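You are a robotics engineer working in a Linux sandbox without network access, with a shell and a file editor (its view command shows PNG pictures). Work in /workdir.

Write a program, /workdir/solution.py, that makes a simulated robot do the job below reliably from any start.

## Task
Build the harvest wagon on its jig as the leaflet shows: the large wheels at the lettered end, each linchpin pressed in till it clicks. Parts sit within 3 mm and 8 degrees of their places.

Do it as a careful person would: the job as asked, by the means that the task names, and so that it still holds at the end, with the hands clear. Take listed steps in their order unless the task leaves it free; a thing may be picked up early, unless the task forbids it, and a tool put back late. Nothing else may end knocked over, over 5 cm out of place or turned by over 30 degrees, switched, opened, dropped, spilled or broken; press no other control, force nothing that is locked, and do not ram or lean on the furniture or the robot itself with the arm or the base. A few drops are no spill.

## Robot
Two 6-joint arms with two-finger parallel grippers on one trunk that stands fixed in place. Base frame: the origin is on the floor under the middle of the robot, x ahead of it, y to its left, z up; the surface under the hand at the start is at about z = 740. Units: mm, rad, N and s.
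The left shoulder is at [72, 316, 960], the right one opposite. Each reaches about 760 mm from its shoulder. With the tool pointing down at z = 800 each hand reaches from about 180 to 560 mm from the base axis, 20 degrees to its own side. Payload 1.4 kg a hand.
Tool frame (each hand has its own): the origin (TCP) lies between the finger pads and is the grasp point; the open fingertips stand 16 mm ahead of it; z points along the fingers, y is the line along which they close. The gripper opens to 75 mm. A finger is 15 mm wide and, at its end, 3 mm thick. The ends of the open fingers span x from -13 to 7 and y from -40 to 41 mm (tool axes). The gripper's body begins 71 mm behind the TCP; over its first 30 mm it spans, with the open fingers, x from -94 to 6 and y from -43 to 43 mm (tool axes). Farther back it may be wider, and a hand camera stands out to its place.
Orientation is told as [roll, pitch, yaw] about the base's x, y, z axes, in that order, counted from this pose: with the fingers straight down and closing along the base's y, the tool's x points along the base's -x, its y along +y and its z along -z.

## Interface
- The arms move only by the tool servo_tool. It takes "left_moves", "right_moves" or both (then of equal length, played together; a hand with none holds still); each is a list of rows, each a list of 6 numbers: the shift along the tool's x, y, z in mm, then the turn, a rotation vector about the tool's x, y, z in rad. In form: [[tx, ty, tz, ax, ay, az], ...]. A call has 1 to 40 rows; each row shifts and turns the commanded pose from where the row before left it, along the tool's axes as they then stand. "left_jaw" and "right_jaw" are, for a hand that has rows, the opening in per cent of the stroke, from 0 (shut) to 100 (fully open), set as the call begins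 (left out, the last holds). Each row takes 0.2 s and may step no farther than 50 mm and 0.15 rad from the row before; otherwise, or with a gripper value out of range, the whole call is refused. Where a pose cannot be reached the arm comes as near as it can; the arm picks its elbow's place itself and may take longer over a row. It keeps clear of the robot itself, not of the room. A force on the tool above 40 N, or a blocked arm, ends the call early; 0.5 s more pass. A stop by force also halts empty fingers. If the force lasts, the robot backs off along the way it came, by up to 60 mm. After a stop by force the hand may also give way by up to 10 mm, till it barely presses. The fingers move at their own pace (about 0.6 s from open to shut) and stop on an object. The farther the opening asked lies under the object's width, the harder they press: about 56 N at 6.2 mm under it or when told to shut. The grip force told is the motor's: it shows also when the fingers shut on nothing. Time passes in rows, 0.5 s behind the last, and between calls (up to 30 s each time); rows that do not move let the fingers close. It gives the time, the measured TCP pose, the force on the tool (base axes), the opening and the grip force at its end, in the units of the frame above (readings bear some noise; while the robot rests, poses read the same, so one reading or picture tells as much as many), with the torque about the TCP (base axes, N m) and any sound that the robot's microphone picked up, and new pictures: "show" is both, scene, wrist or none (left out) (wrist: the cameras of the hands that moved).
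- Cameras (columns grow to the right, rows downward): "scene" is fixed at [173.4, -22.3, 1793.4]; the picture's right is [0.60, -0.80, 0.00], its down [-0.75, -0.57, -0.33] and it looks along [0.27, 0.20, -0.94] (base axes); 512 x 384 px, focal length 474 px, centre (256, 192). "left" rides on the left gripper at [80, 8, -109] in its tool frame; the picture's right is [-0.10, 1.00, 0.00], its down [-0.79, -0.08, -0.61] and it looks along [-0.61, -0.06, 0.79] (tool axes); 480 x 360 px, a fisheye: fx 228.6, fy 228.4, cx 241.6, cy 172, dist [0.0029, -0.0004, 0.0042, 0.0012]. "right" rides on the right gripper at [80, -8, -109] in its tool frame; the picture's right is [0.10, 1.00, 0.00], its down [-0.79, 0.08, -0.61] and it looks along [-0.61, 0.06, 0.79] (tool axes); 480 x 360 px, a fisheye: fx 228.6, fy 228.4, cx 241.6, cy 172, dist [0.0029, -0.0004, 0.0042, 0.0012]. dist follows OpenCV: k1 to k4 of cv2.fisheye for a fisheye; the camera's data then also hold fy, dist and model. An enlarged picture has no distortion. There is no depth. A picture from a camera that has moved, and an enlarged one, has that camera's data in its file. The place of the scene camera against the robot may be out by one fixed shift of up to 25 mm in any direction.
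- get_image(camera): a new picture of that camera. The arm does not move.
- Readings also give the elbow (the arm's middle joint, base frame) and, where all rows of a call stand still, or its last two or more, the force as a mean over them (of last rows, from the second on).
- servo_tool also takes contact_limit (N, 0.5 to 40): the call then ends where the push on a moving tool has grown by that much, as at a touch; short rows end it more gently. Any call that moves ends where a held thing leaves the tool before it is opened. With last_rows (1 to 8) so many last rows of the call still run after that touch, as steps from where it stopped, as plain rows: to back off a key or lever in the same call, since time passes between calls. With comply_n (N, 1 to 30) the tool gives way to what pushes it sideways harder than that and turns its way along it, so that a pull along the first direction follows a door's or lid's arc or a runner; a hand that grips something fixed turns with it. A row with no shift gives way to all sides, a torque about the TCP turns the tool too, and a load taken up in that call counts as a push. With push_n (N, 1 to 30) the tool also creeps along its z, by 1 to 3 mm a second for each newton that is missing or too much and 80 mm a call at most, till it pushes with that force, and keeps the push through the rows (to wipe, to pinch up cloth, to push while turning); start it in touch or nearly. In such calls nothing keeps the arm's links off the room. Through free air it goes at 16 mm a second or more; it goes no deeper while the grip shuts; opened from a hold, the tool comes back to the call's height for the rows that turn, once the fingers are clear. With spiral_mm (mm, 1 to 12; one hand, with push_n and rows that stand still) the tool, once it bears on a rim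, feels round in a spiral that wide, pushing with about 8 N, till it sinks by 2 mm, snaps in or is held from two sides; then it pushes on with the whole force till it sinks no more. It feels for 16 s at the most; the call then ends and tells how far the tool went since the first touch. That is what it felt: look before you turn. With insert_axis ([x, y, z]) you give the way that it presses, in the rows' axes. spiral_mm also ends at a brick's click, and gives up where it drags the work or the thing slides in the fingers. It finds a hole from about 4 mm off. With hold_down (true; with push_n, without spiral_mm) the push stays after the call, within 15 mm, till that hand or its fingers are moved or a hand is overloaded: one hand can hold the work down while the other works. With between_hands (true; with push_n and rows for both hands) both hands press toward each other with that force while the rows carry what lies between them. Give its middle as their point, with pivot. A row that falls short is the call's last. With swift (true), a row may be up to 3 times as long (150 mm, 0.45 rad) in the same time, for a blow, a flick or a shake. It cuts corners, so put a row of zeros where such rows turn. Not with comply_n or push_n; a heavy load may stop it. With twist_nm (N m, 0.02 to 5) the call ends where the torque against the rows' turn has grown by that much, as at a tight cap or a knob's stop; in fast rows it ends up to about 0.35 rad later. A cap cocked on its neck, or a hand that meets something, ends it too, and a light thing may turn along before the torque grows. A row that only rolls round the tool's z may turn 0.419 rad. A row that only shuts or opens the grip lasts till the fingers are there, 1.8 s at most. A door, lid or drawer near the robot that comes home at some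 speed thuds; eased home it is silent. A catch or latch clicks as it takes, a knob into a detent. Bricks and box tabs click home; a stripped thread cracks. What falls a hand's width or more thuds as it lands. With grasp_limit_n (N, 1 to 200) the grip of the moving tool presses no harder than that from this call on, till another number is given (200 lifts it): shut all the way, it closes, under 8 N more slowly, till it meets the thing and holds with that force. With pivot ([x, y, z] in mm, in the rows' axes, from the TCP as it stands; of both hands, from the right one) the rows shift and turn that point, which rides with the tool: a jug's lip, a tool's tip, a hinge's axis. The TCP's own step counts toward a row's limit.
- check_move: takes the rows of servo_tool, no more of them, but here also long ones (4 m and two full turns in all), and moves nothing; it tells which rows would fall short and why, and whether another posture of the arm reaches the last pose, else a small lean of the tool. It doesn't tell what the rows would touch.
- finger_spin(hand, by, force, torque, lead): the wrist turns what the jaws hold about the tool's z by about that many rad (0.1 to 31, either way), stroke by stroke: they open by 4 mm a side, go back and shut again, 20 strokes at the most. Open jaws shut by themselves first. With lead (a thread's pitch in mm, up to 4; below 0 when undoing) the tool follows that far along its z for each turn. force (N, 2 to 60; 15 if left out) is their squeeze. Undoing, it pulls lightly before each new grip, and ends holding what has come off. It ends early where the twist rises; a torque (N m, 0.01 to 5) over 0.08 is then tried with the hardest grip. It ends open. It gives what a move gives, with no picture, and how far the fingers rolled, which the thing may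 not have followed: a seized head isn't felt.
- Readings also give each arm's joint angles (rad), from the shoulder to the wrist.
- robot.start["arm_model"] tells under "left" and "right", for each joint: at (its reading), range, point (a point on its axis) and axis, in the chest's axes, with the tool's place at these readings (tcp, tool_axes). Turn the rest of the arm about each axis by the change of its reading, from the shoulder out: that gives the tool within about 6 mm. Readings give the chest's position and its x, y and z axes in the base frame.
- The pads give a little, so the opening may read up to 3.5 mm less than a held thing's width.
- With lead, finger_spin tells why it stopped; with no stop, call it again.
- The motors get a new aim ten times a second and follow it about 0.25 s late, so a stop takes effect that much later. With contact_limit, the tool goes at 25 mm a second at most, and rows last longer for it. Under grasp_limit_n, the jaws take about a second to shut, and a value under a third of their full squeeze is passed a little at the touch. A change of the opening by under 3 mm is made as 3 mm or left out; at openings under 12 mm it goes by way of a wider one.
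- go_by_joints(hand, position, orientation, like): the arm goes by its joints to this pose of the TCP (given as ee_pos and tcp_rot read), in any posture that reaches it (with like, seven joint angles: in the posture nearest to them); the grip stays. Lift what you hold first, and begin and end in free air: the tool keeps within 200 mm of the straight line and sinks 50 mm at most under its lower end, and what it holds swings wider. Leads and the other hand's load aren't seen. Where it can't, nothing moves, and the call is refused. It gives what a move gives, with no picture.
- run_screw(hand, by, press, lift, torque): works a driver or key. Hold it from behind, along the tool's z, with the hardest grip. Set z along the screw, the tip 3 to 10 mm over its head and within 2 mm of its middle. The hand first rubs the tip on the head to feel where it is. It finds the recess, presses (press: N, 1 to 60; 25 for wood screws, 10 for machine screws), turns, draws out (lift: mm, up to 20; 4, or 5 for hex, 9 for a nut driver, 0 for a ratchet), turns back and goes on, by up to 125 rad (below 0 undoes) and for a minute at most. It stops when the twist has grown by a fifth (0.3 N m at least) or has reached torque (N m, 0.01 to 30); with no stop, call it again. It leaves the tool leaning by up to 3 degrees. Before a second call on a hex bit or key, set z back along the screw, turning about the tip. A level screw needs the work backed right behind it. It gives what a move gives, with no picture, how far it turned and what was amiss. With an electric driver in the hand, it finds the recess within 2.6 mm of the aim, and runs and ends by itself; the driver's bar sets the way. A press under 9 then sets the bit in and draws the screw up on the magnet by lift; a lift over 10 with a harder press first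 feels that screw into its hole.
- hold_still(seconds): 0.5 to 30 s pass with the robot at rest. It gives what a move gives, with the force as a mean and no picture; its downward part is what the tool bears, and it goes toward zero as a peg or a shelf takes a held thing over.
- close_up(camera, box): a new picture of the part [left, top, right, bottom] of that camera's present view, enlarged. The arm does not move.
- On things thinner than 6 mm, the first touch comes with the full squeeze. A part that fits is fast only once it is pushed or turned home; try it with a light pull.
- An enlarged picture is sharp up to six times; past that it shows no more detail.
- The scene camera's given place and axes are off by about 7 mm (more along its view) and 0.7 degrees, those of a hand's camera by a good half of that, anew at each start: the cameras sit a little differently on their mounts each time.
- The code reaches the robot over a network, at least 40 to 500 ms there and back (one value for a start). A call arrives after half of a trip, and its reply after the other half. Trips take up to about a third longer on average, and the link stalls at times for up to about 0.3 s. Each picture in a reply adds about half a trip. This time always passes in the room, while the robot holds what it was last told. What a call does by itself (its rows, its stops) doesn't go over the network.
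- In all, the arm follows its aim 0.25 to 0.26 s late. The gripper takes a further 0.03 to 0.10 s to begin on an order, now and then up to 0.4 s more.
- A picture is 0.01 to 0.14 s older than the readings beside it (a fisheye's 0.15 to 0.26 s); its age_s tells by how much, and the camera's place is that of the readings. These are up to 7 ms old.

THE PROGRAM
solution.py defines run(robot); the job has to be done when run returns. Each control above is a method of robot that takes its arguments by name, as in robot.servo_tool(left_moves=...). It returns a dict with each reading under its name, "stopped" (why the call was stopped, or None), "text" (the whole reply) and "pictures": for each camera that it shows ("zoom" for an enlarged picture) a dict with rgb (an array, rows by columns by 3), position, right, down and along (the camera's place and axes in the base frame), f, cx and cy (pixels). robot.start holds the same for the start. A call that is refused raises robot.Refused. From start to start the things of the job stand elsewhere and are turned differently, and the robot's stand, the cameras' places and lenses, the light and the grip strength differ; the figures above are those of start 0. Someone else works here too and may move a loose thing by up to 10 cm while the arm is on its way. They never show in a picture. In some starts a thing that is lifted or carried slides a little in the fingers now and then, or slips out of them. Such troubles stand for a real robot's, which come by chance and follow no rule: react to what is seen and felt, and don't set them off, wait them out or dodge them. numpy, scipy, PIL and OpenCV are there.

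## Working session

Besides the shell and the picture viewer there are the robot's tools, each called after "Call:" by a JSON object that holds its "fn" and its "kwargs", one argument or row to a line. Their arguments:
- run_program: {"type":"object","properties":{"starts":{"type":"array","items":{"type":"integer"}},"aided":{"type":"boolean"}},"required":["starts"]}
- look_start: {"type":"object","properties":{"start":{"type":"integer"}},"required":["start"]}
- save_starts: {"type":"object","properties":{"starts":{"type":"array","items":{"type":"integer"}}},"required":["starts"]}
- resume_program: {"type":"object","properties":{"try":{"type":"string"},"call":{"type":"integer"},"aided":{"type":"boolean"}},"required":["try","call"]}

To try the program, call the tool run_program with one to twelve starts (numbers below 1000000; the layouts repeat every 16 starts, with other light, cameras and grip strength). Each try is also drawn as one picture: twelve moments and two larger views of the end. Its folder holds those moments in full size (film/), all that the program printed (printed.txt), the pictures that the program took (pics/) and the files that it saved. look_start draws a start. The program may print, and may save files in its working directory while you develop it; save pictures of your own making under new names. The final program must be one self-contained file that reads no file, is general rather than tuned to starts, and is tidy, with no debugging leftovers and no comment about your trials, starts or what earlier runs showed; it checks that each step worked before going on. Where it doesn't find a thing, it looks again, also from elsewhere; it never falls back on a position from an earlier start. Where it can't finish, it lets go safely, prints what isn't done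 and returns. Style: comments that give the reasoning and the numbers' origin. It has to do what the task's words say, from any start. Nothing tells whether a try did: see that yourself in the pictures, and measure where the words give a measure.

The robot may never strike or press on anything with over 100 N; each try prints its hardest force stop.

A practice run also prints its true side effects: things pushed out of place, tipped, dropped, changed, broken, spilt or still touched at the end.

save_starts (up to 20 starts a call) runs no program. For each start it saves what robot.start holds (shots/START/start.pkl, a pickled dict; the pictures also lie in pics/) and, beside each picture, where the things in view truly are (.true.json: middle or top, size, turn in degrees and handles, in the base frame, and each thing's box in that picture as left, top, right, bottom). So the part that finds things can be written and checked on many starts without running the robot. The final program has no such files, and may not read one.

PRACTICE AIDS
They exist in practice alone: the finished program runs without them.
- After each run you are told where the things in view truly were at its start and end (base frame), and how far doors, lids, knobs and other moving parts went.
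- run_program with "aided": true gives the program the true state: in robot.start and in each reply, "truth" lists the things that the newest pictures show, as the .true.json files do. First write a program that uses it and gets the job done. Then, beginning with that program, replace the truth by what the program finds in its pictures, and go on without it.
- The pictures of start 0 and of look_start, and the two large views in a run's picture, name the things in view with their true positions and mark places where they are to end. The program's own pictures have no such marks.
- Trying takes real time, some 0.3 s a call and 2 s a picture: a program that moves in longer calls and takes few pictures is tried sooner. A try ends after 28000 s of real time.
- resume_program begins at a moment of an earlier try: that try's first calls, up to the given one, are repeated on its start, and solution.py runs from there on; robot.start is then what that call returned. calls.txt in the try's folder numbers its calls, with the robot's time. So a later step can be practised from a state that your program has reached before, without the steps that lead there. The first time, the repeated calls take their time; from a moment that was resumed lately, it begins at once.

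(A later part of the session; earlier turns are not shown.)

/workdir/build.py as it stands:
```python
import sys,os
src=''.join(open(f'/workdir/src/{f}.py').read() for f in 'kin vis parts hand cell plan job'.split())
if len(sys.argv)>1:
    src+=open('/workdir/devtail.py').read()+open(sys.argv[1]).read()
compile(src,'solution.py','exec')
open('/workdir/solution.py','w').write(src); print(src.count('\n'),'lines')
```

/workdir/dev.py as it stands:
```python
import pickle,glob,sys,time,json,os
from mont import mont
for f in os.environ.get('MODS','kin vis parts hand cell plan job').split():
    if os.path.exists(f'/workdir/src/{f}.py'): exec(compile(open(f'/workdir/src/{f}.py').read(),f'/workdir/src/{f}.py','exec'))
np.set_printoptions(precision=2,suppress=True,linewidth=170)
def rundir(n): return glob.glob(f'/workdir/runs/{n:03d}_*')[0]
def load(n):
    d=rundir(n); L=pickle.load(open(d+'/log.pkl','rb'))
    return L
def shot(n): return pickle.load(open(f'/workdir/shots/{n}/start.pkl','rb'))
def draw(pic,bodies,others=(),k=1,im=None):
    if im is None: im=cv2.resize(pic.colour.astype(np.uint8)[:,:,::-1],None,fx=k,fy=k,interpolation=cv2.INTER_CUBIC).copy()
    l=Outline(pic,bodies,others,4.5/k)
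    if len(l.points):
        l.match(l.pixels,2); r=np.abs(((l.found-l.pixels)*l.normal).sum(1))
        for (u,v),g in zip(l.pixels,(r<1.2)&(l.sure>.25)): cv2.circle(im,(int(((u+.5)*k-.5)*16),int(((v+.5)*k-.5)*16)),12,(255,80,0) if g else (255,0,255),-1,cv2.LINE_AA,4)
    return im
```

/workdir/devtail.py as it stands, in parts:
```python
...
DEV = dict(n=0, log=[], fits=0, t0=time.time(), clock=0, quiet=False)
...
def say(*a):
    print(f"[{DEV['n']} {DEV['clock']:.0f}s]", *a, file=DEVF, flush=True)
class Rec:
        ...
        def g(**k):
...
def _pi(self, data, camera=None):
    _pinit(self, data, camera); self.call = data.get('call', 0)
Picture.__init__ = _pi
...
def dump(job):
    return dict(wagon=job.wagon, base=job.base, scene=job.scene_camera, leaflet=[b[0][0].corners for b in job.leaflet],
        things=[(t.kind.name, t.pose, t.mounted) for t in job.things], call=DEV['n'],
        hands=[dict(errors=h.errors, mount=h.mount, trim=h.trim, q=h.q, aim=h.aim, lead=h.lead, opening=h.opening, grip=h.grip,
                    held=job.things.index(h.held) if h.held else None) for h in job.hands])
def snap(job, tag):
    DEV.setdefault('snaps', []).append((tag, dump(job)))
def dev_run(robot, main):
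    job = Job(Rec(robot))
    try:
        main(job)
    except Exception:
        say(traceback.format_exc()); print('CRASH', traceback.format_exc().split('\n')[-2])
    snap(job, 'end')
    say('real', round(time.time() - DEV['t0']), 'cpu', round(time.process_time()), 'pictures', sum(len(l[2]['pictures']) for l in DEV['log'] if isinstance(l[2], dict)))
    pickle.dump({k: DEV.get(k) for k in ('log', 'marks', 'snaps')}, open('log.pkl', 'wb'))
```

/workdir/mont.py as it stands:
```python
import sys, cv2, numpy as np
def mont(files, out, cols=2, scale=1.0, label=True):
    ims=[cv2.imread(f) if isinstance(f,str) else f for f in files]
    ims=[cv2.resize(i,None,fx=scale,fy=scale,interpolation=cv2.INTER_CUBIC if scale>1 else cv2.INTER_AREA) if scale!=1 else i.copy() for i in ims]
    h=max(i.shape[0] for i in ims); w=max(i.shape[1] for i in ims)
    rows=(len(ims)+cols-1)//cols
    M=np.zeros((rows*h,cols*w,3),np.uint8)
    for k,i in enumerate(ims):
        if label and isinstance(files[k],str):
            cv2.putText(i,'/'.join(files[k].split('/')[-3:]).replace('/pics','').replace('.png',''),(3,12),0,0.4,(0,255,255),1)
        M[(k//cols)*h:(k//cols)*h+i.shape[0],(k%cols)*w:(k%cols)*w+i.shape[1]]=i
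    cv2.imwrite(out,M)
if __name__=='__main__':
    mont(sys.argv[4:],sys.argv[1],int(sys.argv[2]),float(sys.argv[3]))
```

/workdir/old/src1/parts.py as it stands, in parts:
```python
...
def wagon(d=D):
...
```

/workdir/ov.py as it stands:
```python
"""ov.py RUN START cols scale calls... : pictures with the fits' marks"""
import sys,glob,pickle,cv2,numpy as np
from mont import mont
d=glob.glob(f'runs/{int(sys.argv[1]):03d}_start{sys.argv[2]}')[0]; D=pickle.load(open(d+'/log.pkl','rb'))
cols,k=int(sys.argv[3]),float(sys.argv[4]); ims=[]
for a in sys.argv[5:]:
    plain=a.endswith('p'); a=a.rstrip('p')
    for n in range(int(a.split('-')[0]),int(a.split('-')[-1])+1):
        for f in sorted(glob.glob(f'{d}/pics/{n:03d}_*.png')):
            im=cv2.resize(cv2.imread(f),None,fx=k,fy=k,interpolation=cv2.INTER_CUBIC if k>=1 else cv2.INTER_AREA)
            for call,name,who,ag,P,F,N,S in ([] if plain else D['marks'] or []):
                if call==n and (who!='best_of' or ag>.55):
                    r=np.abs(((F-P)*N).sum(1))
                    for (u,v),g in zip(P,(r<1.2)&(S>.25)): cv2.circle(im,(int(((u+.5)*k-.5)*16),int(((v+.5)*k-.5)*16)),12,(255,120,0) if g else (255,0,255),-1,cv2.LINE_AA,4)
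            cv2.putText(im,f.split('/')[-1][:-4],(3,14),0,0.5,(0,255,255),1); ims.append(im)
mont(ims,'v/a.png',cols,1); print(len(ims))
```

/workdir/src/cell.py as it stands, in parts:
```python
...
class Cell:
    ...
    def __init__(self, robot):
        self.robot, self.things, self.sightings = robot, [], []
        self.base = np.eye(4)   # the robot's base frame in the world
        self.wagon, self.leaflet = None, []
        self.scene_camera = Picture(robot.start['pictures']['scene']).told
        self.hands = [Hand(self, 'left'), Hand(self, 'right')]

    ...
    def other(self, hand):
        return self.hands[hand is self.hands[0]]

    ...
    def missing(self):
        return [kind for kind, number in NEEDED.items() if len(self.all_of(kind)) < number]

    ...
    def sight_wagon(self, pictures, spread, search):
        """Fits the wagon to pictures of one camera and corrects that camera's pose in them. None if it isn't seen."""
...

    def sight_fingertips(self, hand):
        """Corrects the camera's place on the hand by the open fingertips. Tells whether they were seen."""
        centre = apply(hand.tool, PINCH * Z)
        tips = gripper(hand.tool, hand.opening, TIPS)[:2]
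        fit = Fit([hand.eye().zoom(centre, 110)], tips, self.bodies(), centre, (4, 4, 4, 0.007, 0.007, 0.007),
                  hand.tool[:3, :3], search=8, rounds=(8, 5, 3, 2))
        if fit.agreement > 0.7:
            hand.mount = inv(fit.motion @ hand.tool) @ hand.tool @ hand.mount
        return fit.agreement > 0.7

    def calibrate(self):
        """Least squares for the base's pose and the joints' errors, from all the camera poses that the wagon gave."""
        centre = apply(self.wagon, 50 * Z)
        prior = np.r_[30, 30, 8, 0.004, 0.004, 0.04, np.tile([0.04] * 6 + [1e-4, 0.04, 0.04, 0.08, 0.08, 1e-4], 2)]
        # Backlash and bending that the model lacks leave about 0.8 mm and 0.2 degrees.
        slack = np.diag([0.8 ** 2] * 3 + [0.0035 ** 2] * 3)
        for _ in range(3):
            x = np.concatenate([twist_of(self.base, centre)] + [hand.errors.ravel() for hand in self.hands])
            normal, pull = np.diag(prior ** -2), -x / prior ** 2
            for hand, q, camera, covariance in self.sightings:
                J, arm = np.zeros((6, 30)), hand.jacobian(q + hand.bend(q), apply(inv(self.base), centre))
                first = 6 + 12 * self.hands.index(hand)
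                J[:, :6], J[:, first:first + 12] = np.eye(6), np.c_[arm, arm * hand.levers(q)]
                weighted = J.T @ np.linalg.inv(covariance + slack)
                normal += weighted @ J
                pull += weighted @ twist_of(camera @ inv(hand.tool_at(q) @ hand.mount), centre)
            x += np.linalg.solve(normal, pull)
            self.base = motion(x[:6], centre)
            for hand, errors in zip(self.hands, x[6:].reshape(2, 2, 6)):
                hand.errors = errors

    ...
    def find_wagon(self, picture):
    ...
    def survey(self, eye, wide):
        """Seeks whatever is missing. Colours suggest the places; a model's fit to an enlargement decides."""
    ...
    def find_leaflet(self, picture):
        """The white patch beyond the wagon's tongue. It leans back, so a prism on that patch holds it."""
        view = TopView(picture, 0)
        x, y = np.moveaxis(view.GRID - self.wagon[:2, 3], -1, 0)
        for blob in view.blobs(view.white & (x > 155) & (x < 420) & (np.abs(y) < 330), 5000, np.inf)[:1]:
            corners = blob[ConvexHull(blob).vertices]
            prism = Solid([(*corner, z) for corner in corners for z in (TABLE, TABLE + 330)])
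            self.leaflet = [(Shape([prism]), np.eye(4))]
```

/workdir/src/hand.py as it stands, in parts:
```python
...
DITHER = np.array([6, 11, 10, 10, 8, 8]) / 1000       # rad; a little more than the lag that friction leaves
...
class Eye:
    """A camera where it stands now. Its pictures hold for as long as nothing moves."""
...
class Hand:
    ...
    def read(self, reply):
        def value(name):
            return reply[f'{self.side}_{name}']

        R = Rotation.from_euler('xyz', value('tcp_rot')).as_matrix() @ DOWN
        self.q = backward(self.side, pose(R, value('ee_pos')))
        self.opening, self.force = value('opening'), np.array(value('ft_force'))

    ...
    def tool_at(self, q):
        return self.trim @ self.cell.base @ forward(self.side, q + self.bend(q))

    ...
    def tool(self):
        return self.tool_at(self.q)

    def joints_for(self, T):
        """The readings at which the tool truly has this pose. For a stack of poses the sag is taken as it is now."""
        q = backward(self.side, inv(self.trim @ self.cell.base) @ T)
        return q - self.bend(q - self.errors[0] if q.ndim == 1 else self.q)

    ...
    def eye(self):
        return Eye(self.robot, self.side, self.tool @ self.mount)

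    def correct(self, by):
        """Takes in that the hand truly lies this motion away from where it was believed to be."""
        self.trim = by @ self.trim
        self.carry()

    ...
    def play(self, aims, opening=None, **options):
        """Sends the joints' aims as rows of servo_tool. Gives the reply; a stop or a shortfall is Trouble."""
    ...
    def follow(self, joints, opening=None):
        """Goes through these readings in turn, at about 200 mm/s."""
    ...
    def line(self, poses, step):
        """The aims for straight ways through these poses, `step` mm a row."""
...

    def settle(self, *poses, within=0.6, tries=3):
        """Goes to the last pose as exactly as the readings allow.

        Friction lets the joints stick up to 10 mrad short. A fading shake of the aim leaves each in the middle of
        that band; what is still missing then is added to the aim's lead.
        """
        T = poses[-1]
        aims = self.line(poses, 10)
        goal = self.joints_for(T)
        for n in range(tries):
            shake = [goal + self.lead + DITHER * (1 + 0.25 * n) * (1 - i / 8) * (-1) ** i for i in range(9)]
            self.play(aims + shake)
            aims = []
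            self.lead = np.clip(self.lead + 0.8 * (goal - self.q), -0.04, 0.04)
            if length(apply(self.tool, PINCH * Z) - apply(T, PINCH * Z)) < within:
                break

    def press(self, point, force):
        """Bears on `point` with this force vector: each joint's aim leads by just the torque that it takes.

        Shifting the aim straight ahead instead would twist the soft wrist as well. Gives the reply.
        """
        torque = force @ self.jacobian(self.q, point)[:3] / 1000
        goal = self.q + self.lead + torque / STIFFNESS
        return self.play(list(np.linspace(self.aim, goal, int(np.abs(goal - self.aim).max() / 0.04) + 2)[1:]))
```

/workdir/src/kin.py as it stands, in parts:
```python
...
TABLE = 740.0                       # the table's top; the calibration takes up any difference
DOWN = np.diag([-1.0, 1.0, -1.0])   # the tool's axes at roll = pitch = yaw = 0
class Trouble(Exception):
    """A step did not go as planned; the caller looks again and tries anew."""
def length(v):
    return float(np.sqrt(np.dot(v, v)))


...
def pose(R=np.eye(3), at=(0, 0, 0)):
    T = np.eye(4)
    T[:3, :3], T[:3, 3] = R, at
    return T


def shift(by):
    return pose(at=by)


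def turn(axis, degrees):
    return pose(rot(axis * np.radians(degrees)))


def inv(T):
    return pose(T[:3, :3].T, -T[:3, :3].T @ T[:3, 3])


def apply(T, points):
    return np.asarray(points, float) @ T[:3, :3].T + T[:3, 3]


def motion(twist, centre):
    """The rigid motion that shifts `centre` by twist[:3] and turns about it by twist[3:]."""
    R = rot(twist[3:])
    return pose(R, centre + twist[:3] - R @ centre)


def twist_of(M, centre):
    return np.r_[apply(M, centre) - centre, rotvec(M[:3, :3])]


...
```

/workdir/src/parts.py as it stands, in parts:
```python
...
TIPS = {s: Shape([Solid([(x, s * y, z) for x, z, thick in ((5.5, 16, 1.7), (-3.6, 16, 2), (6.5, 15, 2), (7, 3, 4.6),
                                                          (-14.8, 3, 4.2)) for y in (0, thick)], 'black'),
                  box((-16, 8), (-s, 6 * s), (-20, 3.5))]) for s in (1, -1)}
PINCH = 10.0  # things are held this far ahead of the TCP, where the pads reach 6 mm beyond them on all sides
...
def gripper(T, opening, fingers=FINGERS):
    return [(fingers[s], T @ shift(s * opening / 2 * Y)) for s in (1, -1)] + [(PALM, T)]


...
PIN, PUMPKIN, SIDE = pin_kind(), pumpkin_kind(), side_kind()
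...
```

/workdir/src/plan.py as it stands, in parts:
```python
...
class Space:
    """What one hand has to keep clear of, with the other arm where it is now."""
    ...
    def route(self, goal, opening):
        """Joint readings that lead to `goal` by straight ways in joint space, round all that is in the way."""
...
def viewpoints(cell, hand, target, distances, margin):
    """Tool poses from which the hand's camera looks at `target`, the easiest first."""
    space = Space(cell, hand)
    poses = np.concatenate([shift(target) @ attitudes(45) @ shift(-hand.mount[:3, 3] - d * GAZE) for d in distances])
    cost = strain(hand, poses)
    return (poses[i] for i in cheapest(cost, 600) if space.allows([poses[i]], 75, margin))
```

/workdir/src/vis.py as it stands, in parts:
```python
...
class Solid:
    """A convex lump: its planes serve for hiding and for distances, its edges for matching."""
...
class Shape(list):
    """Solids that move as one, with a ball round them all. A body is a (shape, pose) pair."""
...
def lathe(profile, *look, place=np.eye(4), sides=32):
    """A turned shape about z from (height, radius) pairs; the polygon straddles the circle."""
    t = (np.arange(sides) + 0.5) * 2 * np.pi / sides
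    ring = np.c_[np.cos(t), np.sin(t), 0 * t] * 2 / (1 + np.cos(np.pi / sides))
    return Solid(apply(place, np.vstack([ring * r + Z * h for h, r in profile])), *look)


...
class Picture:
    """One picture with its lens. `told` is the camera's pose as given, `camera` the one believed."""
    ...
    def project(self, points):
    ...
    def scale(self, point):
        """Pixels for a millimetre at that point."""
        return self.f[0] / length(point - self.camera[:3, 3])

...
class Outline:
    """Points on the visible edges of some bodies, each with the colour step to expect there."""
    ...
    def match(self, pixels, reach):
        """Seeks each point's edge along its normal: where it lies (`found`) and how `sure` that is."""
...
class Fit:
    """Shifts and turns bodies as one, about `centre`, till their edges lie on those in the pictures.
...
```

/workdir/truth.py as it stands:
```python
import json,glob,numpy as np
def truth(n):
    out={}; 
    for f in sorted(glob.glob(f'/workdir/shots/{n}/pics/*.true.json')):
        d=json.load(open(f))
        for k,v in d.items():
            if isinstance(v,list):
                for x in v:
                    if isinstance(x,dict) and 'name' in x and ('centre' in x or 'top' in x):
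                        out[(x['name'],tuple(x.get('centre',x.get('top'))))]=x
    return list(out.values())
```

```bash
cd /workdir; ls runs/010_start6/pics | grep png | tr '\n' ' '; cat runs/010_start6/calls.txt | tr '\n' ';'
```

```text
000_left.png 000_right.png 000_scene.png 005_left.png 006_zoom.png 007_zoom.png 011_left.png 012_zoom.png 016_left.png 017_zoom.png 021_left.png 022_zoom.png 028_right.png 029_zoom.png 030_zoom.png 034_right.png 035_zoom.png 036_zoom.png 040_right.png 041_zoom.png 045_right.png 046_zoom.png 049_scene.png 050_scene.png 051_zoom.png 052_zoom.png 053_zoom.png 054_zoom.png 055_zoom.png 056_zoom.png 057_zoom.png 1 3.4 s servo_tool;2 8.3 s servo_tool;3 11.0 s servo_tool;4 11.1 s get_image;5 11.3 s close_up;6 11.6 s close_up;7 18.3 s servo_tool;8 20.9 s servo_tool;9 21.0 s get_image;10 21.2 s close_up;11 24.1 s servo_tool;12 26.8 s servo_tool;13 26.9 s get_image;14 27.1 s close_up;15 30.6 s servo_tool;16 33.2 s servo_tool;17 33.3 s get_image;18 33.6 s close_up;19 38.2 s servo_tool;20 44.2 s servo_tool;21 46.9 s servo_tool;22 47.0 s get_image;23 47.2 s close_up;24 47.5 s close_up;25 54.1 s servo_tool;26 56.7 s servo_tool;27 56.8 s get_image;28 57.0 s close_up;29 57.3 s close_up;30 60.5 s servo_tool;31 63.2 s servo_tool;32 63.3 s get_image;33 63.5 s close_up;34 70.3 s servo_tool;35 72.9 s servo_tool;36 73.0 s get_image;37 73.2 s close_up;38 79.2 s servo_tool;39 79.3 s get_image;40 79.5 s get_image;41 80.4 s close_up;42 80.7 s close_up;43 81.0 s close_up;44 81.3 s close_up;45 81.6 s close_up;46 81.9 s close_up;47 82.3 s close_up;
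```

```bash
cd /workdir; python3 - <<'E'
s=open('ov.py').read()
s=s.replace("cols,k=","files=sorted((f for f in glob.glob(d+'/pics/*.png') if '/000_' not in f),key=lambda f:int(f.split('/')[-1].split('_')[0]))\nFILES={}\nfor i,l in enumerate(D['log']):\n    if isinstance(l[2],dict):\n        for c in l[2]['pictures']: FILES.setdefault(i+1,[]).append(files.pop(0))\nFILES[0]=[d+'/pics/000_scene.png']\ncols,k=")
s=s.replace("sorted(glob.glob(f'{d}/pics/{n:03d}_*.png'))","FILES.get(n,[])").replace("f.split('/')[-1][:-4]","str(n)")
open('ov.py','w').write(s)
E
python3 ov.py 10 6 3 1 6 24 29 0 40 41
```

```text
6
```

View /workdir/v/a.png

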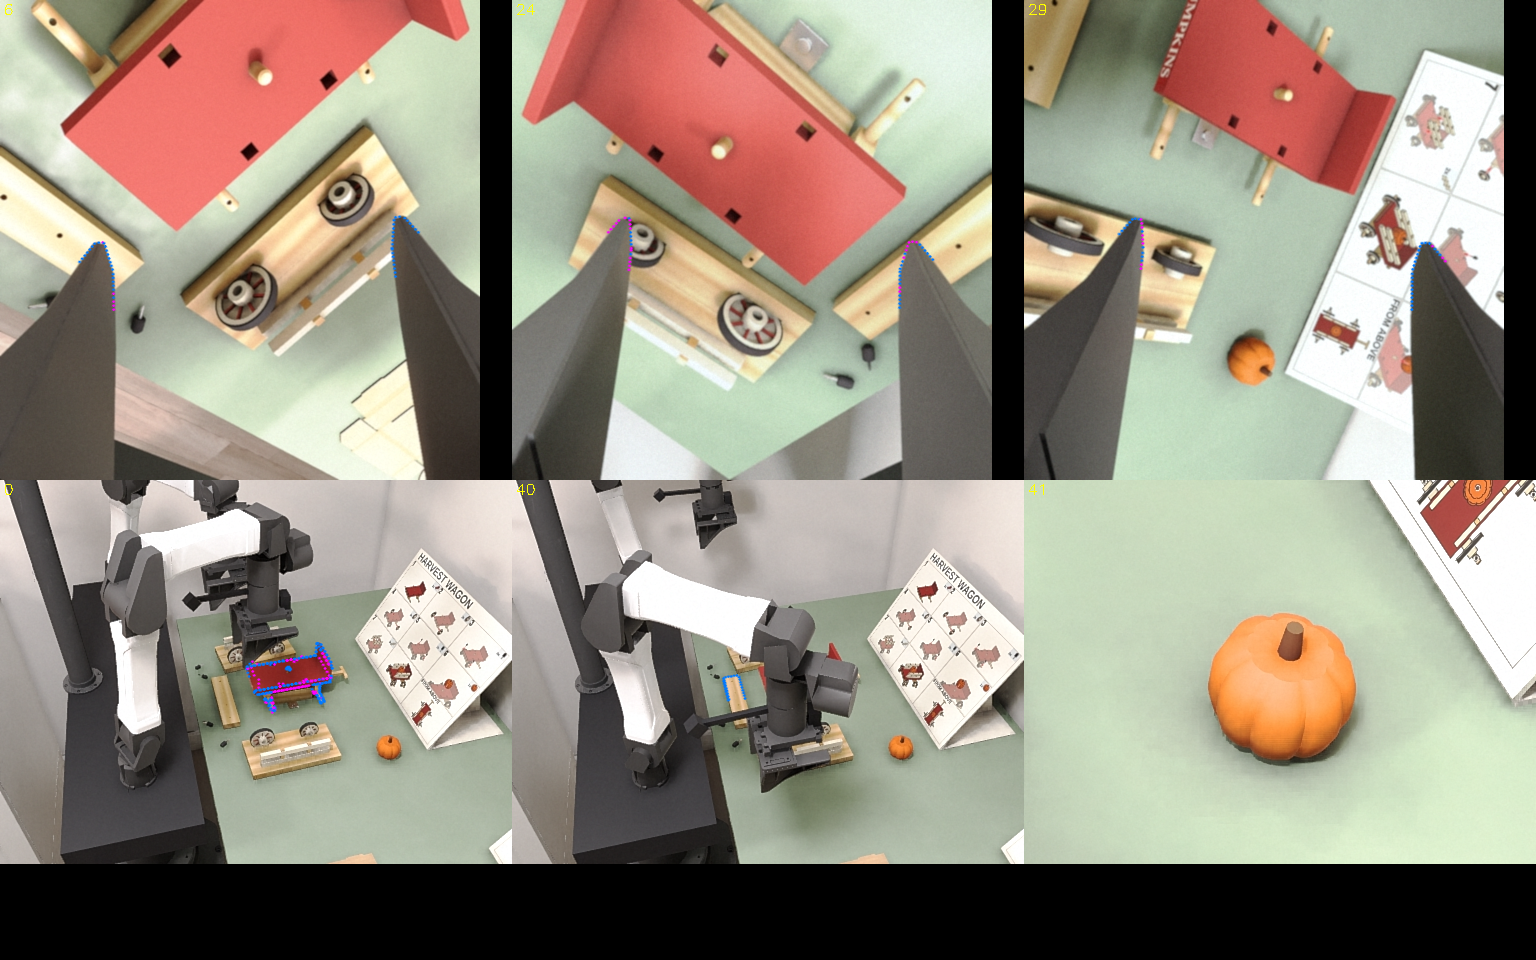

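```bash
cd /workdir; python3 - <<'E'
from truth import truth
import numpy as np
for n in range(16):
    T=truth(n); g=lambda k:[t for t in T if t['name']==k]
    w=g('wagon bed'); l=g('wagon leaflet'); p=g('wagon pumpkin')
    if w:
        c=np.array(w[0]['centre'])-(27.5,0,0)
        print(n,c[:2].round(),[( (np.array(x['centre'])-c*(1,1,0)).round().tolist(),x['size'],x.get('turn')) for x in l],[(np.array(x['centre'])-c)[:2].round().tolist() for x in p],p and p[0]['size'])
print(l)
E
```

```text
6 [430. -30.] [] [[162.0, -246.0]] [52.0, 52.0, 52.0]
10 [480. 120.] [] [[-40.0, -324.0]] [52.0, 52.0, 52.0]
12 [430. -30.] [] [[130.0, -154.0]] [52.0, 52.0, 52.0]
[]
```

```bash
cd /workdir; grep -l "leaflet" shots/*/pics/*.true.json | head; python3 - <<'E'
import json,glob
for f in sorted(glob.glob('shots/*/pics/*.true.json')):
    d=json.load(open(f))
    for k,v in d.items():
        if isinstance(v,list):
            for x in v:
                if isinstance(x,dict) and 'leaflet' in x.get('name',''): print(f[6:8],x)
E
python3 - <<'E'
import pickle,numpy as np
np.set_printoptions(precision=0,suppress=True,linewidth=170)
L=pickle.load(open('/workdir/v/layouts.pkl','rb'))
for n,(w,th,lf) in L.items():
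    p=[t[1][:2,3]-w[:2,3] for t in th if t[0]=='pumpkin']
    c=lf[lf[:,2]<800][:,:2]-w[:2,3]
    print(n,w[:2,3],'pumpkin',p,'leaflet x',c[:,0].min().round(),c[:,0].max().round(),'y',c[:,1].min().round(),c[:,1].max().round())
E
```

```text
0 [492. 171.] pumpkin [array([  28., -342.])] leaflet x 178.0 418.0 y -314.0 171.0
1 [490. 218.] pumpkin [array([ 134., -183.])] leaflet x 215.0 420.0 y -300.0 200.0
2 [438. 175.] pumpkin [array([  92., -174.])] leaflet x 217.0 419.0 y -208.0 320.0
3 [473. 189.] pumpkin [array([  67., -145.])] leaflet x 204.0 419.0 y -174.0 329.0
4 [497. 281.] pumpkin [array([   1., -309.])] leaflet x 231.0 418.0 y -166.0 329.0
5 [532. 181.] pumpkin [array([201., -98.])] leaflet x 260.0 418.0 y -199.0 291.0
6 [435. -35.] pumpkin [array([ 165., -248.])] leaflet x 252.0 420.0 y -257.0 328.0
7 [497. 212.] pumpkin [array([ 125., -259.])] leaflet x 233.0 418.0 y -87.0 328.0
8 [555. 296.] pumpkin [array([ 200., -232.])] leaflet x 190.0 418.0 y -148.0 329.0
9 [490.  70.] pumpkin [array([ 131., -223.])] leaflet x 242.0 420.0 y -305.0 175.0
10 [462. 126.] pumpkin [array([ -38., -327.])] leaflet x 188.0 418.0 y -169.0 329.0
11 [530. 145.] pumpkin [array([ 166., -151.])] leaflet x 235.0 420.0 y -213.0 330.0
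12 [443.  -4.] pumpkin [array([ 130., -156.])] leaflet x 220.0 420.0 y -221.0 329.0
13 [425.  71.] pumpkin [array([ 204., -237.])] leaflet x 185.0 418.0 y -123.0 329.0
14 [582. 182.] pumpkin [array([-161., -197.])] leaflet x 220.0 415.0 y -240.0 240.0
15 [416. 181.] pumpkin [array([ 131., -170.])] leaflet x 204.0 419.0 y -179.0 324.0
```

```bash
cd /workdir; cat >> dev.py <<'E'
def runlog(r,s):
    d=glob.glob(f'/workdir/runs/{r:03d}_start{s}')[0]; D=pickle.load(open(d+'/log.pkl','rb'))
    files=sorted((f for f in glob.glob(d+'/pics/*.png') if '/000_' not in f),key=lambda f:int(f.split('/')[-1].split('_')[0]))
    for l in D['log']:
        if isinstance(l[2],dict):
            for c,p in l[2]['pictures'].items(): p['file']=files.pop(0)
    D['dir']=d
    return D
def getpic(D,call,camera=None):
    p=dict(list(D['log'][call-1][2]['pictures'].values())[0]); p['rgb']=cv2.imread(p['file'])[:,:,::-1]
    return Picture(p,camera)
E
python3 - <<'E'
from dev import *
D=runlog(10,6); p=getpic(D,41)
print(p.camera,p.scale(np.array([591,-276,766.])))
T=shift((591,-276,740))
f=Fit([p],[(PUMPKIN.shape,T)],[],apply(T,(0,0,25)),(20,20,.1,.001,.001,.001),search=20,rounds=(8,6,4,3)); print(f.agreement,f.motion[:3,3])
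im=draw(p,[(PUMPKIN.shape,f.motion@T)],k=4)
u,v=p.project(apply(f.motion@T,(0,0,25)))[0]*4
cv2.imwrite('v/a.png',im[int(v-400):int(v+400),int(u-400):int(u+400)])
E
```

```text
[[   0.97   -0.15    0.17  127.8 ]
 [  -0.23   -0.64    0.73 -976.2 ]
 [   0.     -0.75   -0.66 1670.8 ]
 [   0.      0.      0.      1.  ]] 2.564286751865863
0.2689670566098721 [10.42 -5.6  -0.01]
```

View /workdir/v/a.png

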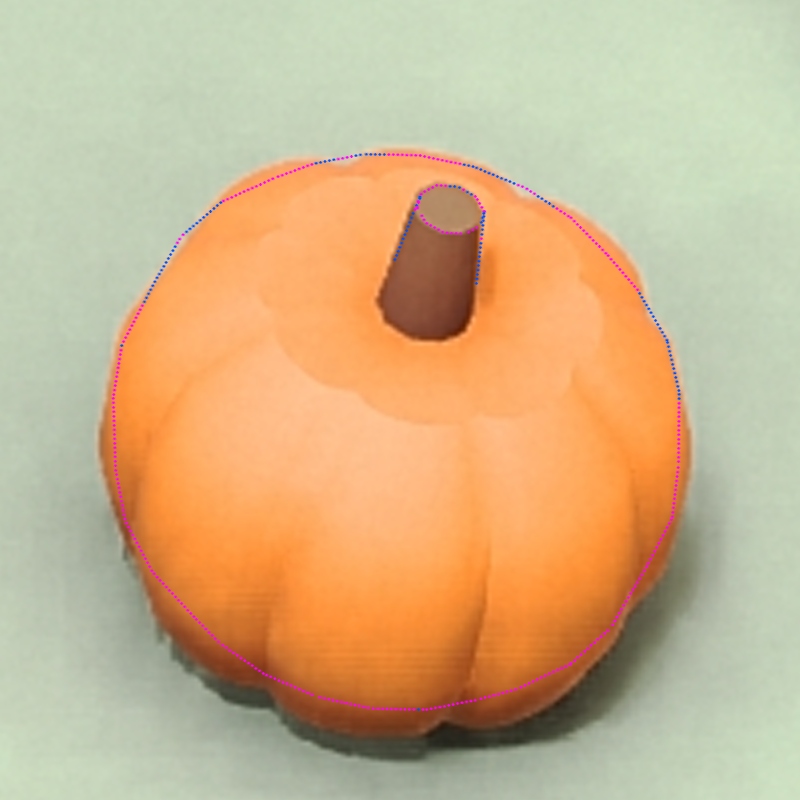

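```bash
cd /workdir; cat > pk.py <<'E'
from dev import *
from scipy.optimize import least_squares
def pumpkin(a,r1,r2,r3,h):
    u,v=np.meshgrid(np.radians(np.arange(-90,91,15)),np.radians(np.arange(-80,81,16)))
    lobe=np.c_[(a+r1*np.cos(u)*np.cos(v)).ravel(),(r2*np.sin(u)*np.cos(v)).ravel(),(h+r3*np.sin(v)).ravel()]
    lobe=np.vstack([lobe,[(0,0,h-r3*.9),(0,0,h+r3*.9)]])
    return Shape([Solid(apply(turn(Z,45*i),lobe),'orange') for i in range(8)]+[lathe([(38,4.6),(52,3)],'stem',sides=12)])
if __name__=='__main__':
    D=runlog(10,6); p=getpic(D,41)
    best=None
    for spin in (0,15,30):
        x=np.array([13,14,13,20,20,601,-281,spin],float)
        for it,reach in enumerate((6,4,3,2,2,2)):
            def body(x): return (pumpkin(*x[:5]),shift((x[5],x[6],740))@turn(Z,x[7]))
            l=Outline(p,[body(x)],[],2); l.match(l.pixels,reach)
            def res(x):
                m=Outline(p,[body(x)],[],.5); d=cdist(l.found,m.pixels).argmin(1)
                return ((l.found-m.pixels[d])*m.normal[d]).sum(1)*l.sure
            r=res(x); J=np.array([(res(x+d)-r)/.3 for d in .3*np.eye(8)]).T; J=np.clip(J,-5,5); w=1/(1+(r/1.)**2)
            x-=np.linalg.solve(J.T@(J*w[:,None])+np.eye(8)*1,J.T@(w*r))
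        print(x,np.abs(r).mean())
        if best is None or np.abs(r).mean()<best[0]: best=np.abs(r).mean(),x.copy()
    b=body(best[1]); im=draw(p,[b],k=4)
    u,v=p.project(apply(b[1],(0,0,25)))[0]*4
    cv2.imwrite('v/a.png',im[int(v-350):int(v+400),int(u-350):int(u+350)])
E
python3 pk.py
```

```text
[  13.51   14.4    13.74   20.5    20.41  601.39 -281.56    0.71] 0.9229041705807376
[  13.62   14.47   13.72   20.71   20.09  601.27 -281.71   15.68] 0.7972785874401538
[  13.47   14.48   13.85   20.66   20.14  601.39 -281.45   30.69] 0.9228566998674618
```

```bash
cd /workdir; python3 - <<'E'
s=open('src/cell.py').read()
a=s.index('    def sight_fingertips'); b=s.index('    def calibrate')
s=s[:a]+s[b:]
s=s.replace("prior = np.r_[30, 30, 8, 0.004, 0.004, 0.04,","prior = np.r_[30, 30, 8, 0.004, 0.004, 0.06,")
s=s.replace("self.scene_camera = Picture(robot.start['pictures']['scene']).told\n        ","")
s=s.replace("""            prism = Solid([(*corner, z) for corner in corners for z in (TABLE, TABLE + 330)])""","""            prism = Solid([(x + 0.35 * z, y, TABLE + z) for x, y in corners for z in (0, 300)])""")
s=s.replace("It leans back, so a prism on that patch holds it.","It leans back by about 30 degrees, so a prism on that patch,\n        leaning by 20, holds it.")
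open('src/cell.py','w').write(s)
s=open('src/hand.py').read()
s=s.replace('''    def correct(self, by):''','''    def view_fingertips(self):
        return Eye(self.robot, self.side, self.mount).zoom(PINCH * Z, 110)

    def place_camera(self, pictures):
        """Corrects the camera's place on the hand by pictures of the open fingertips. Tells whether they were seen."""
        fit = Fit(pictures, gripper(np.eye(4), self.opening, TIPS)[:2], [], PINCH * Z, (4, 4, 4, 0.007, 0.007, 0.007),
                  search=8, rounds=(8, 5, 3, 2))
        if fit.agreement > 0.6:
            self.mount = inv(fit.motion) @ self.mount
        return fit.agreement > 0.6

    def correct(self, by):''')
open('src/hand.py','w').write(s)
E
cat > src/job.py <<'E'


# ----------------------------------------------------------------------------------------------------- the job

class Job(Cell):

    # ---- getting about

    def travel(self, hand, T, opening=None):
        hand.correct(inv(hand.trim))
        hand.follow(Space(self, hand).route(hand.joints_for(T), max(hand.opening, opening or 0)), opening)

    def park(self, hand):
        """Takes the hand out to its own side, away from the other's work."""
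        y = self.wagon[1, 3]
        T = pose(DOWN, (250, np.clip(y + 370, 300, 520) if hand.side == 'left' else min(y - 420, -300), 1010))
        if length(hand.tool[:3, 3] - T[:3, 3]) > 30:
            self.travel(hand, T)

    # ---- getting ready

    def prepare(self):
        scene = Picture(self.robot.start['pictures']['scene'])
        self.find_wagon(scene)
        if self.wagon is None:
            raise Trouble('the wagon was not found')
        self.find_leaflet(scene)
        for hand in self.hands:
            self.park(self.other(hand))
            self.measure(hand)
        scene.camera = self.base @ scene.told
        self.sight_wagon([scene], (15, 15, 15, 0.012, 0.012, 0.012), 25)
        self.scene_camera = scene.camera
        self.find_leaflet(scene)
        self.search()

    def measure(self, hand):
        """Looks at the wagon from postures as unlike as may be, since the joints' readings are some degrees off."""
        centre, visited, tips = apply(self.wagon, 50 * Z), [], []
        for _ in range(8):
            choice = np.array(list(itertools.islice(viewpoints(self, hand, centre, (340, 410, 480), 29), 150)))
            weights = (2, 2, 2, 1, 1, 0.5)
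            novelty = cdist(hand.joints_for(choice) * weights, np.reshape(visited, (-1, 6)) * weights).min(1, initial=9)
            self.travel(hand, choice[novelty.argmax()], 75)
            hand.shake()
            visited.append(hand.q)
            wide = hand.eye().wide()
            if not self.sight_wagon([wide], (20, 20, 20, 0.05, 0.05, 0.05), 25 if len(tips) > 1 else 60):
                continue
            zoom = Eye(self.robot, hand.side, wide.camera).zoom(centre, 280)
            fit = self.sight_wagon([wide, zoom], (10, 10, 10, 0.03, 0.03, 0.03), 0)
            if fit:
                self.sightings.append((hand, hand.q, wide.camera, fit.covariance))
                tips.append(hand.view_fingertips())
                done = len(tips) >= 4 and hand.place_camera(tips)
                self.calibrate()
                self.survey(Eye(self.robot, hand.side, wide.camera), wide)
                if done:
                    return
        raise Trouble(f'the {hand.side} arm could not be calibrated')

    def search(self):
        if self.missing():
            eye = Eye(self.robot, 'scene', self.scene_camera)
            self.survey(eye, eye.wide())
E
python3 - <<'E'
s=open('/workdir/src/hand.py').read()
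a=s.index('    def settle('); b=s.index('    def press(')
s=s[:a]+'''    def shake(self, before=(), size=1.0):
        """Friction lets the joints stick up to 10 mrad short; a fading shake leaves each in the middle of that band."""
        aim = before[-1] if len(before) else self.aim
        self.play(list(before) + [aim + size * DITHER * (1 - i / 8) * (-1) ** i for i in range(9)])

    def settle(self, *poses, within=0.6, tries=3):
        """Goes to the last pose as exactly as the readings allow; what is still missing is added to the aim's lead."""
        T = poses[-1]
        aims, goal = self.line(poses, 10), self.joints_for(T)
        for n in range(tries):
            self.shake(aims, 1 + 0.25 * n)
            self.lead = np.clip(self.lead + 0.8 * (goal - self.q), -0.04, 0.04)
            if length(apply(self.tool, PINCH * Z) - apply(T, PINCH * Z)) < within:
                break
            aims = [goal + self.lead]

'''+s[b:]
open('/workdir/src/hand.py','w').write(s)
s=open('/workdir/devtail.py').read()
s=s.replace("self.call = data.get('call', 0)","self.call = data.get('call', 0); DEV.setdefault('pics', {})[self.call] = self")
s=s.replace("    pickle.dump({k: DEV.get(k) for k in ('log', 'marks', 'snaps')}","    DEV['cams'] = {k: p.camera for k, p in DEV['pics'].items()}\n    pickle.dump({k: DEV.get(k) for k in ('log', 'marks', 'snaps', 'cams')}")
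s=s.replace("scene=job.scene_camera","scene=getattr(job, 'scene_camera', None)")
open('/workdir/devtail.py','w').write(s)
E
cat > e_prep.py <<'E'
def main(job):
    job.prepare()
    c=apply(job.wagon,50*Z)
    for h,q,cam,cov in job.sightings:
        t=twist_of(cam@inv(h.tool_at(q)@h.mount),c); say('res',h.side,q,t[:3],np.degrees(t[3:]))
    for h in job.hands: say(h.side,np.degrees(h.errors).ravel(),h.mount[:3,3])
    say('base',twist_of(job.base,c))
    for t in job.things: say(t.kind.name,apply(inv(job.base),t.centre))
    say('missing',[k.name for k in job.missing()])
    snap(job,'prep')
    h=job.hands[1]; job.park(job.hands[0])
    P=apply(job.base,(591,-276,766.) if job.wagon[1,3]<50 else (507,-170,766.))
    choice=np.array(list(itertools.islice(viewpoints(job,h,P,(230,),20),300))); seen=[]
    for k in range(5):
        d=(choice@h.mount)[:,:3,3]
        i=cdist(d,np.reshape(seen,(-1,3))).min(1,initial=900).argmax(); seen.append(d[i])
        job.travel(h,choice[i]); h.shake(); h.eye().zoom(P,90); say('pumpkin picture')
def run(robot): dev_run(robot,main)
E
python3 build.py e_prep.py
```

```text
1245 lines
```

Call:
{"fn": "run_program", "kwargs": {
  "starts": [0,6]
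}}

```text
start 0: the program ran to its end; ended at 133 s after 81 calls; force stops 0; side effects: none; picture: runs/011_start0/film.png
truly, at the start (base frame, mm): large wheel middle [469.0, 406.0, 775.0], turned 160.0 degrees; small wheel middle [572.0, 368.0, 769.0], turned -20.0 degrees; stake side middle [544.0, 442.0, 769.0], turned -110.0 degrees; large wheel middle [410.0, 33.0, 775.0], turned 178.0 degrees; small wheel middle [520.0, 30.0, 769.0], turned -2.0 degrees; stake side middle [466.0, -28.0, 769.0], turned -92.0 degrees; wagon pumpkin middle [507.0, -170.0, 766.0], turned -131.0 degrees; linchpin middle [299.0, 202.0, 757.0], turned -98.0 degrees; linchpin middle [436.0, 300.0, 745.0], turned -118.0 degrees; linchpin middle [351.0, 225.0, 745.0], turned -82.0 degrees; linchpin middle [321.0, 61.0, 745.0], turned 103.0 degrees; brown kit box inner wall middle [430.0, -318.0, 741.0], turned to 0.0 degrees (shut 90.0, open 0.0); brown kit box wall top middle [430.0, -345.0, 741.0], turned to -0.0 degrees (shut 90.0, open 0.0); brown kit box front wall middle [430.0, -373.0, 741.0], turned to -0.0 degrees (shut 90.0, open 0.0); brown kit box right front ear middle [319.0, -371.0, 741.0], turned to -0.0 degrees (shut 90.0, open 0.0); brown kit box left front ear middle [541.0, -371.0, 741.0], turned to -0.0 degrees (shut 90.0, open 0.0)
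truly, at the end (base frame, mm): large wheel middle [469.0, 406.0, 775.0], turned 160.0 degrees; small wheel middle [572.0, 368.0, 769.0], turned -20.0 degrees; stake side middle [544.0, 442.0, 769.0], turned -110.0 degrees; large wheel middle [410.0, 33.0, 775.0], turned 178.0 degrees; small wheel middle [520.0, 30.0, 769.0], turned -2.0 degrees; stake side middle [466.0, -28.0, 769.0], turned -92.0 degrees; wagon pumpkin middle [507.0, -170.0, 766.0], turned -131.0 degrees; linchpin middle [299.0, 202.0, 757.0], turned -98.0 degrees; linchpin middle [436.0, 300.0, 745.0], turned -118.0 degrees; linchpin middle [351.0, 225.0, 745.0], turned -82.0 degrees; linchpin middle [321.0, 61.0, 745.0], turned 103.0 degrees; brown kit box inner wall middle [430.0, -318.0, 741.0], turned to 0.0 degrees (shut 90.0, open 0.0); brown kit box wall top middle [430.0, -345.0, 741.0], turned to -0.0 degrees (shut 90.0, open 0.0); brown kit box front wall middle [430.0, -373.0, 741.0], turned to -0.0 degrees (shut 90.0, open 0.0); brown kit box left front ear middle [541.0, -371.0, 741.0], turned to -0.0 degrees (shut 90.0, open 0.0); wheel rack middle [467.0, 1.0, 748.0], turned -92.0 degrees
truly, parts that move: brown kit box inner wall turns from 90 (shut) to 0 (open) degrees: 0 at the start, 0 to 0 on the way, 0 at the end; brown kit box wall top turns from 90 (shut) to 0 (open) degrees: -0 at the start, -0 to -0 on the way, -0 at the end; brown kit box front wall turns from 90 (shut) to 0 (open) degrees: -0 at the start, -0 to -0 on the way, -0 at the end; brown kit box right front ear turns from 90 (shut) to 0 (open) degrees: -0 at the start, -0 to -0 on the way, -0 at the end; brown kit box left front ear turns from 90 (shut) to 0 (open) degrees: -0 at the start, -0 to -0 on the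 way, -0 at the end; brown kit box right side turns from 90 (shut) to 0 (open) degrees: 0 at the start, 0 to 0 on the way, 0 at the end

start 6: the program ran to its end; ended at 129 s after 99 calls; force stops 0; side effects: none; picture: runs/011_start6/film.png
truly, at the start (base frame, mm): large wheel middle [331.0, 103.0, 775.0], turned -174.0 degrees; small wheel middle [441.0, 114.0, 769.0], turned 6.0 degrees; stake side middle [383.0, 169.0, 769.0], turned -84.0 degrees; large wheel middle [324.0, -194.0, 775.0], turned -178.0 degrees; small wheel middle [434.0, -190.0, 769.0], turned 2.0 degrees; stake side middle [384.0, -252.0, 769.0], turned -88.0 degrees; wagon pumpkin middle [591.0, -276.0, 766.0], turned -6.0 degrees; linchpin middle [230.0, 120.0, 745.0], turned 28.0 degrees; linchpin middle [231.0, 79.0, 745.0], turned 137.0 degrees; linchpin middle [216.0, -92.0, 745.0], turned 137.0 degrees; linchpin middle [246.0, -161.0, 745.0], turned 35.0 degrees; linchpin block middle [270.0, -30.0, 748.0], turned -90.0 degrees; wagon bed middle [457.0, -30.0, 805.0], turned -90.0 degrees; wheel rack middle [383.0, -222.0, 748.0], turned -88.0 degrees; wheel rack middle [386.0, 139.0, 748.0], turned -84.0 degrees
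truly, at the end (base frame, mm): large wheel middle [331.0, 103.0, 775.0], turned -174.0 degrees; small wheel middle [441.0, 114.0, 769.0], turned 6.0 degrees; stake side middle [383.0, 169.0, 769.0], turned -84.0 degrees; large wheel middle [324.0, -194.0, 775.0], turned -178.0 degrees; small wheel middle [434.0, -190.0, 769.0], turned 2.0 degrees; stake side middle [384.0, -252.0, 769.0], turned -88.0 degrees; wagon pumpkin middle [591.0, -276.0, 766.0], turned -6.0 degrees; linchpin middle [230.0, 120.0, 745.0], turned 28.0 degrees; linchpin middle [231.0, 79.0, 745.0], turned 137.0 degrees; linchpin middle [216.0, -92.0, 745.0], turned 137.0 degrees; linchpin middle [246.0, -161.0, 745.0], turned 35.0 degrees; wheel rack middle [383.0, -222.0, 748.0], turned -88.0 degrees; wagon leaflet middle [772.0, -80.0, 873.0], turned -89.0 degrees; wagon bed middle [457.0, -30.0, 805.0], turned -90.0 degrees; brown kit box inner wall middle [380.0, -518.0, 741.0], turned to 0.0 degrees (shut 90.0, open 0.0); nail tin middle [570.0, -600.0, 753.0], turned -90.0 degrees
truly, parts that move: brown kit box right front ear turns from 90 (shut) to 0 (open) degrees: -0 at the start, -0 to -0 on the way, -0 at the end; brown kit box inner wall turns from 90 (shut) to 0 (open) degrees: 0 at the start, 0 to 0 on the way, 0 at the end; brown kit box wall top turns from 90 (shut) to 0 (open) degrees: -0 at the start, -0 to -0 on the way, -0 at the end; brown kit box front wall turns from 90 (shut) to 0 (open) degrees: -0 at the start, -0 to -0 on the way, -0 at the end; brown kit box right side turns from 90 (shut) to 0 (open) degrees: 0 at the start, 0 to 0 on the way, 0 at the end; brown kit box left front ear turns from 90 (shut) to 0 (open) degrees: -0 at the start, -0 to -0 on the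 way, -0 at the end
```

```bash
cd /workdir; grep -v sight_wagon runs/011_start0/dev.txt; grep -v sight_wagon runs/011_start6/dev.txt
```

```text
[45 49s]   fit TIPS place_camera pics [6, 23, 34, 45] agree 0.79 n 152/192 move [-5.17 -4.73  0.48] [ 0.32  0.03 -0.41] sd [0.19 0.11 0.31]
[66 90s]   fit TIPS place_camera pics [51, 56, 61, 66] agree 0.80 n 159/200 move [ 1.28  0.21 -2.67] [ 0.06  0.02 -0.1 ] sd [0.16 0.11 0.27]
[66 90s] res left [ 0.16  0.12  1.7   1.02  1.35 -1.55] [ 1.49 -0.24  0.34] [-0.68 -0.28  0.06]
[66 90s] res left [ 0.81 -0.27  1.72  1.27  1.96  1.76] [-0.31  0.79 -0.53] [-0.05 -0.21 -0.02]
[66 90s] res left [-0.36 -0.25  2.17  0.88  0.93  1.47] [-0.55 -0.02  0.15] [ 0.29  0.27 -0.14]
[66 90s] res left [0.58 0.47 1.23 1.32 1.95 1.59] [-0.38 -0.44 -0.46] [0.57 0.03 0.24]
[66 90s] res right [ 0.78  0.47  1.4   0.72  1.4  -0.91] [-0.6   0.4   0.11] [ 0.07 -0.17 -0.13]
[66 90s] res right [ 1.26  1.1   0.51  1.28  2.32 -0.29] [ 0.1  -0.03 -0.36] [-0.06 -0.2   0.06]
[66 90s] res right [0.28 0.76 0.7  1.48 0.85 1.72] [ 0.75 -0.09  0.23] [-0.16  0.32 -0.04]
[66 90s] res right [ 0.92 -0.07  1.84  0.68  1.68  1.89] [-0.25 -0.21  0.16] [-0.15 -0.11  0.04]
[66 90s] left [-3.25  1.47 -0.71  3.21 -0.77  0.42  0.   -1.67 -1.16  1.75  0.58  0.  ] [  83.8    12.22 -110.48]
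[66 90s] right [ 1.17  0.11 -0.81 -2.43 -1.66  1.62  0.    1.3   0.53  3.69  0.75  0.  ] [  78.64   -8.17 -106.88]
[66 90s] base [ 13.06 -18.27   0.92  -0.    -0.    -0.04]
[66 90s] rack [471.    20.31 747.15]
[66 90s] pin block [293.62 192.41 747.96]
[66 90s] large wheel [412.97  48.3  774.46]
[66 90s] small wheel [523.6   48.88 767.87]
[66 90s] pumpkin [ 518.16 -152.9   764.72]
[66 90s] linchpin [347.   238.84 745.36]
[66 90s] linchpin [428.95 317.73 744.96]
[66 90s] linchpin [295.7 214.6 756.8]
[66 90s] rack [522.51 431.11 747.92]
[66 90s] stake side [531.31 463.19 769.2 ]
[66 90s] large wheel [456.84 423.14 775.13]
[66 90s] small wheel [561.84 389.74 768.22]
[66 90s] stake side [471.02 -10.03 768.75]
[66 90s] linchpin [321.62  74.55 745.14]
[66 90s] missing []
[69 101s] pumpkin picture
[72 110s] pumpkin picture
[75 117s] pumpkin picture
[78 124s] pumpkin picture
[81 133s] pumpkin picture
[81 133s] real 100 cpu 13 pictures 53
[51 48s]   fit TIPS place_camera pics [6, 28, 43, 51] agree 0.89 n 177/200 move [-1.33  1.25 -2.71] [ 0.1   0.03 -0.13] sd [0.16 0.11 0.27]
[79 89s]   fit TIPS place_camera pics [59, 65, 72, 79] agree 0.77 n 145/188 move [-3.33  4.28  0.55] [-0.02  0.02  0.06] sd [0.17 0.11 0.3 ]
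[84 89s] res left [ 0.78  0.24  1.57  0.96  1.57 -1.31] [-0.27 -0.62 -0.11] [ 0.1  -0.19 -0.01]
[84 89s] res left [ 0.63 -0.6   2.17  0.87  1.47  1.71] [-1.07 -0.59  0.54] [ 0.15 -0.03 -0.09]
[84 89s] res left [0.13 0.54 1.55 1.   0.82 1.55] [ 0.32 -0.09 -0.05] [ 0.17  0.22 -0.02]
[84 89s] res left [ 0.74 -0.25  2.43  0.26  1.54 -1.34] [ 0.95  1.21 -0.41] [-0.14 -0.36  0.32]
[84 89s] res right [ 0.63  0.1   1.74  0.94  1.52 -1.44] [ 0.76 -1.53  0.22] [ 0.01 -0.09 -0.18]
[84 89s] res right [ 0.38 -0.8   2.24  0.95  1.28  1.57] [-0.46  0.69 -0.19] [ 0.01 -0.18  0.1 ]
[84 89s] res right [0.4  0.46 1.23 1.3  1.32 1.85] [ 0.16  0.27 -0.12] [-0.29  0.26  0.01]
[84 89s] res right [1.09 0.08 1.61 1.15 1.98 1.78] [-0.51  0.49  0.34] [-0.08 -0.01  0.  ]
[84 89s] left [ 1.38  0.03 -0.65 -1.96 -1.3  -1.01  0.    1.28  0.35  2.52  0.36  0.  ] [  82.03    7.83 -107.49]
[84 89s] right [-1.75  0.15 -0.27  2.85  2.09 -1.09  0.    1.11  0.28  2.68 -0.52  0.  ] [  83.32  -12.01 -110.14]
[84 89s] base [ 5.59 10.11  1.27 -0.   -0.    0.06]
[84 89s] rack [ 132.48 -291.39  748.1 ]
[84 89s] rack [ 128.97 -361.14  748.07]
[84 89s] pin block [268.77 -40.   747.44]
[84 89s] pumpkin [ 579.94 -297.21  764.37]
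[84 89s] linchpin [234.44  72.54 745.28]
[84 89s] linchpin [235.17 113.53 745.12]
[84 89s] linchpin [ 238.03 -169.76  745.03]
[84 89s] linchpin [212.03 -98.71 745.09]
[84 89s] missing ['large wheel', 'small wheel', 'stake side']
[87 101s] pumpkin picture
[90 110s] pumpkin picture
[93 116s] pumpkin picture
[96 121s] pumpkin picture
[99 129s] pumpkin picture
[99 129s] real 110 cpu 17 pictures 71
```

```bash
cd /workdir; python3 ov.py 11 0 5 .6 69p 72p 75p 78p 81p; cp v/a.png v/b.png;  python3 ov.py 11 6 5 .6 87p 90p 93p 96p 99p; python3 mont.py v/c.png 1 1 v/b.png v/a.png
```

```text
5
5
```

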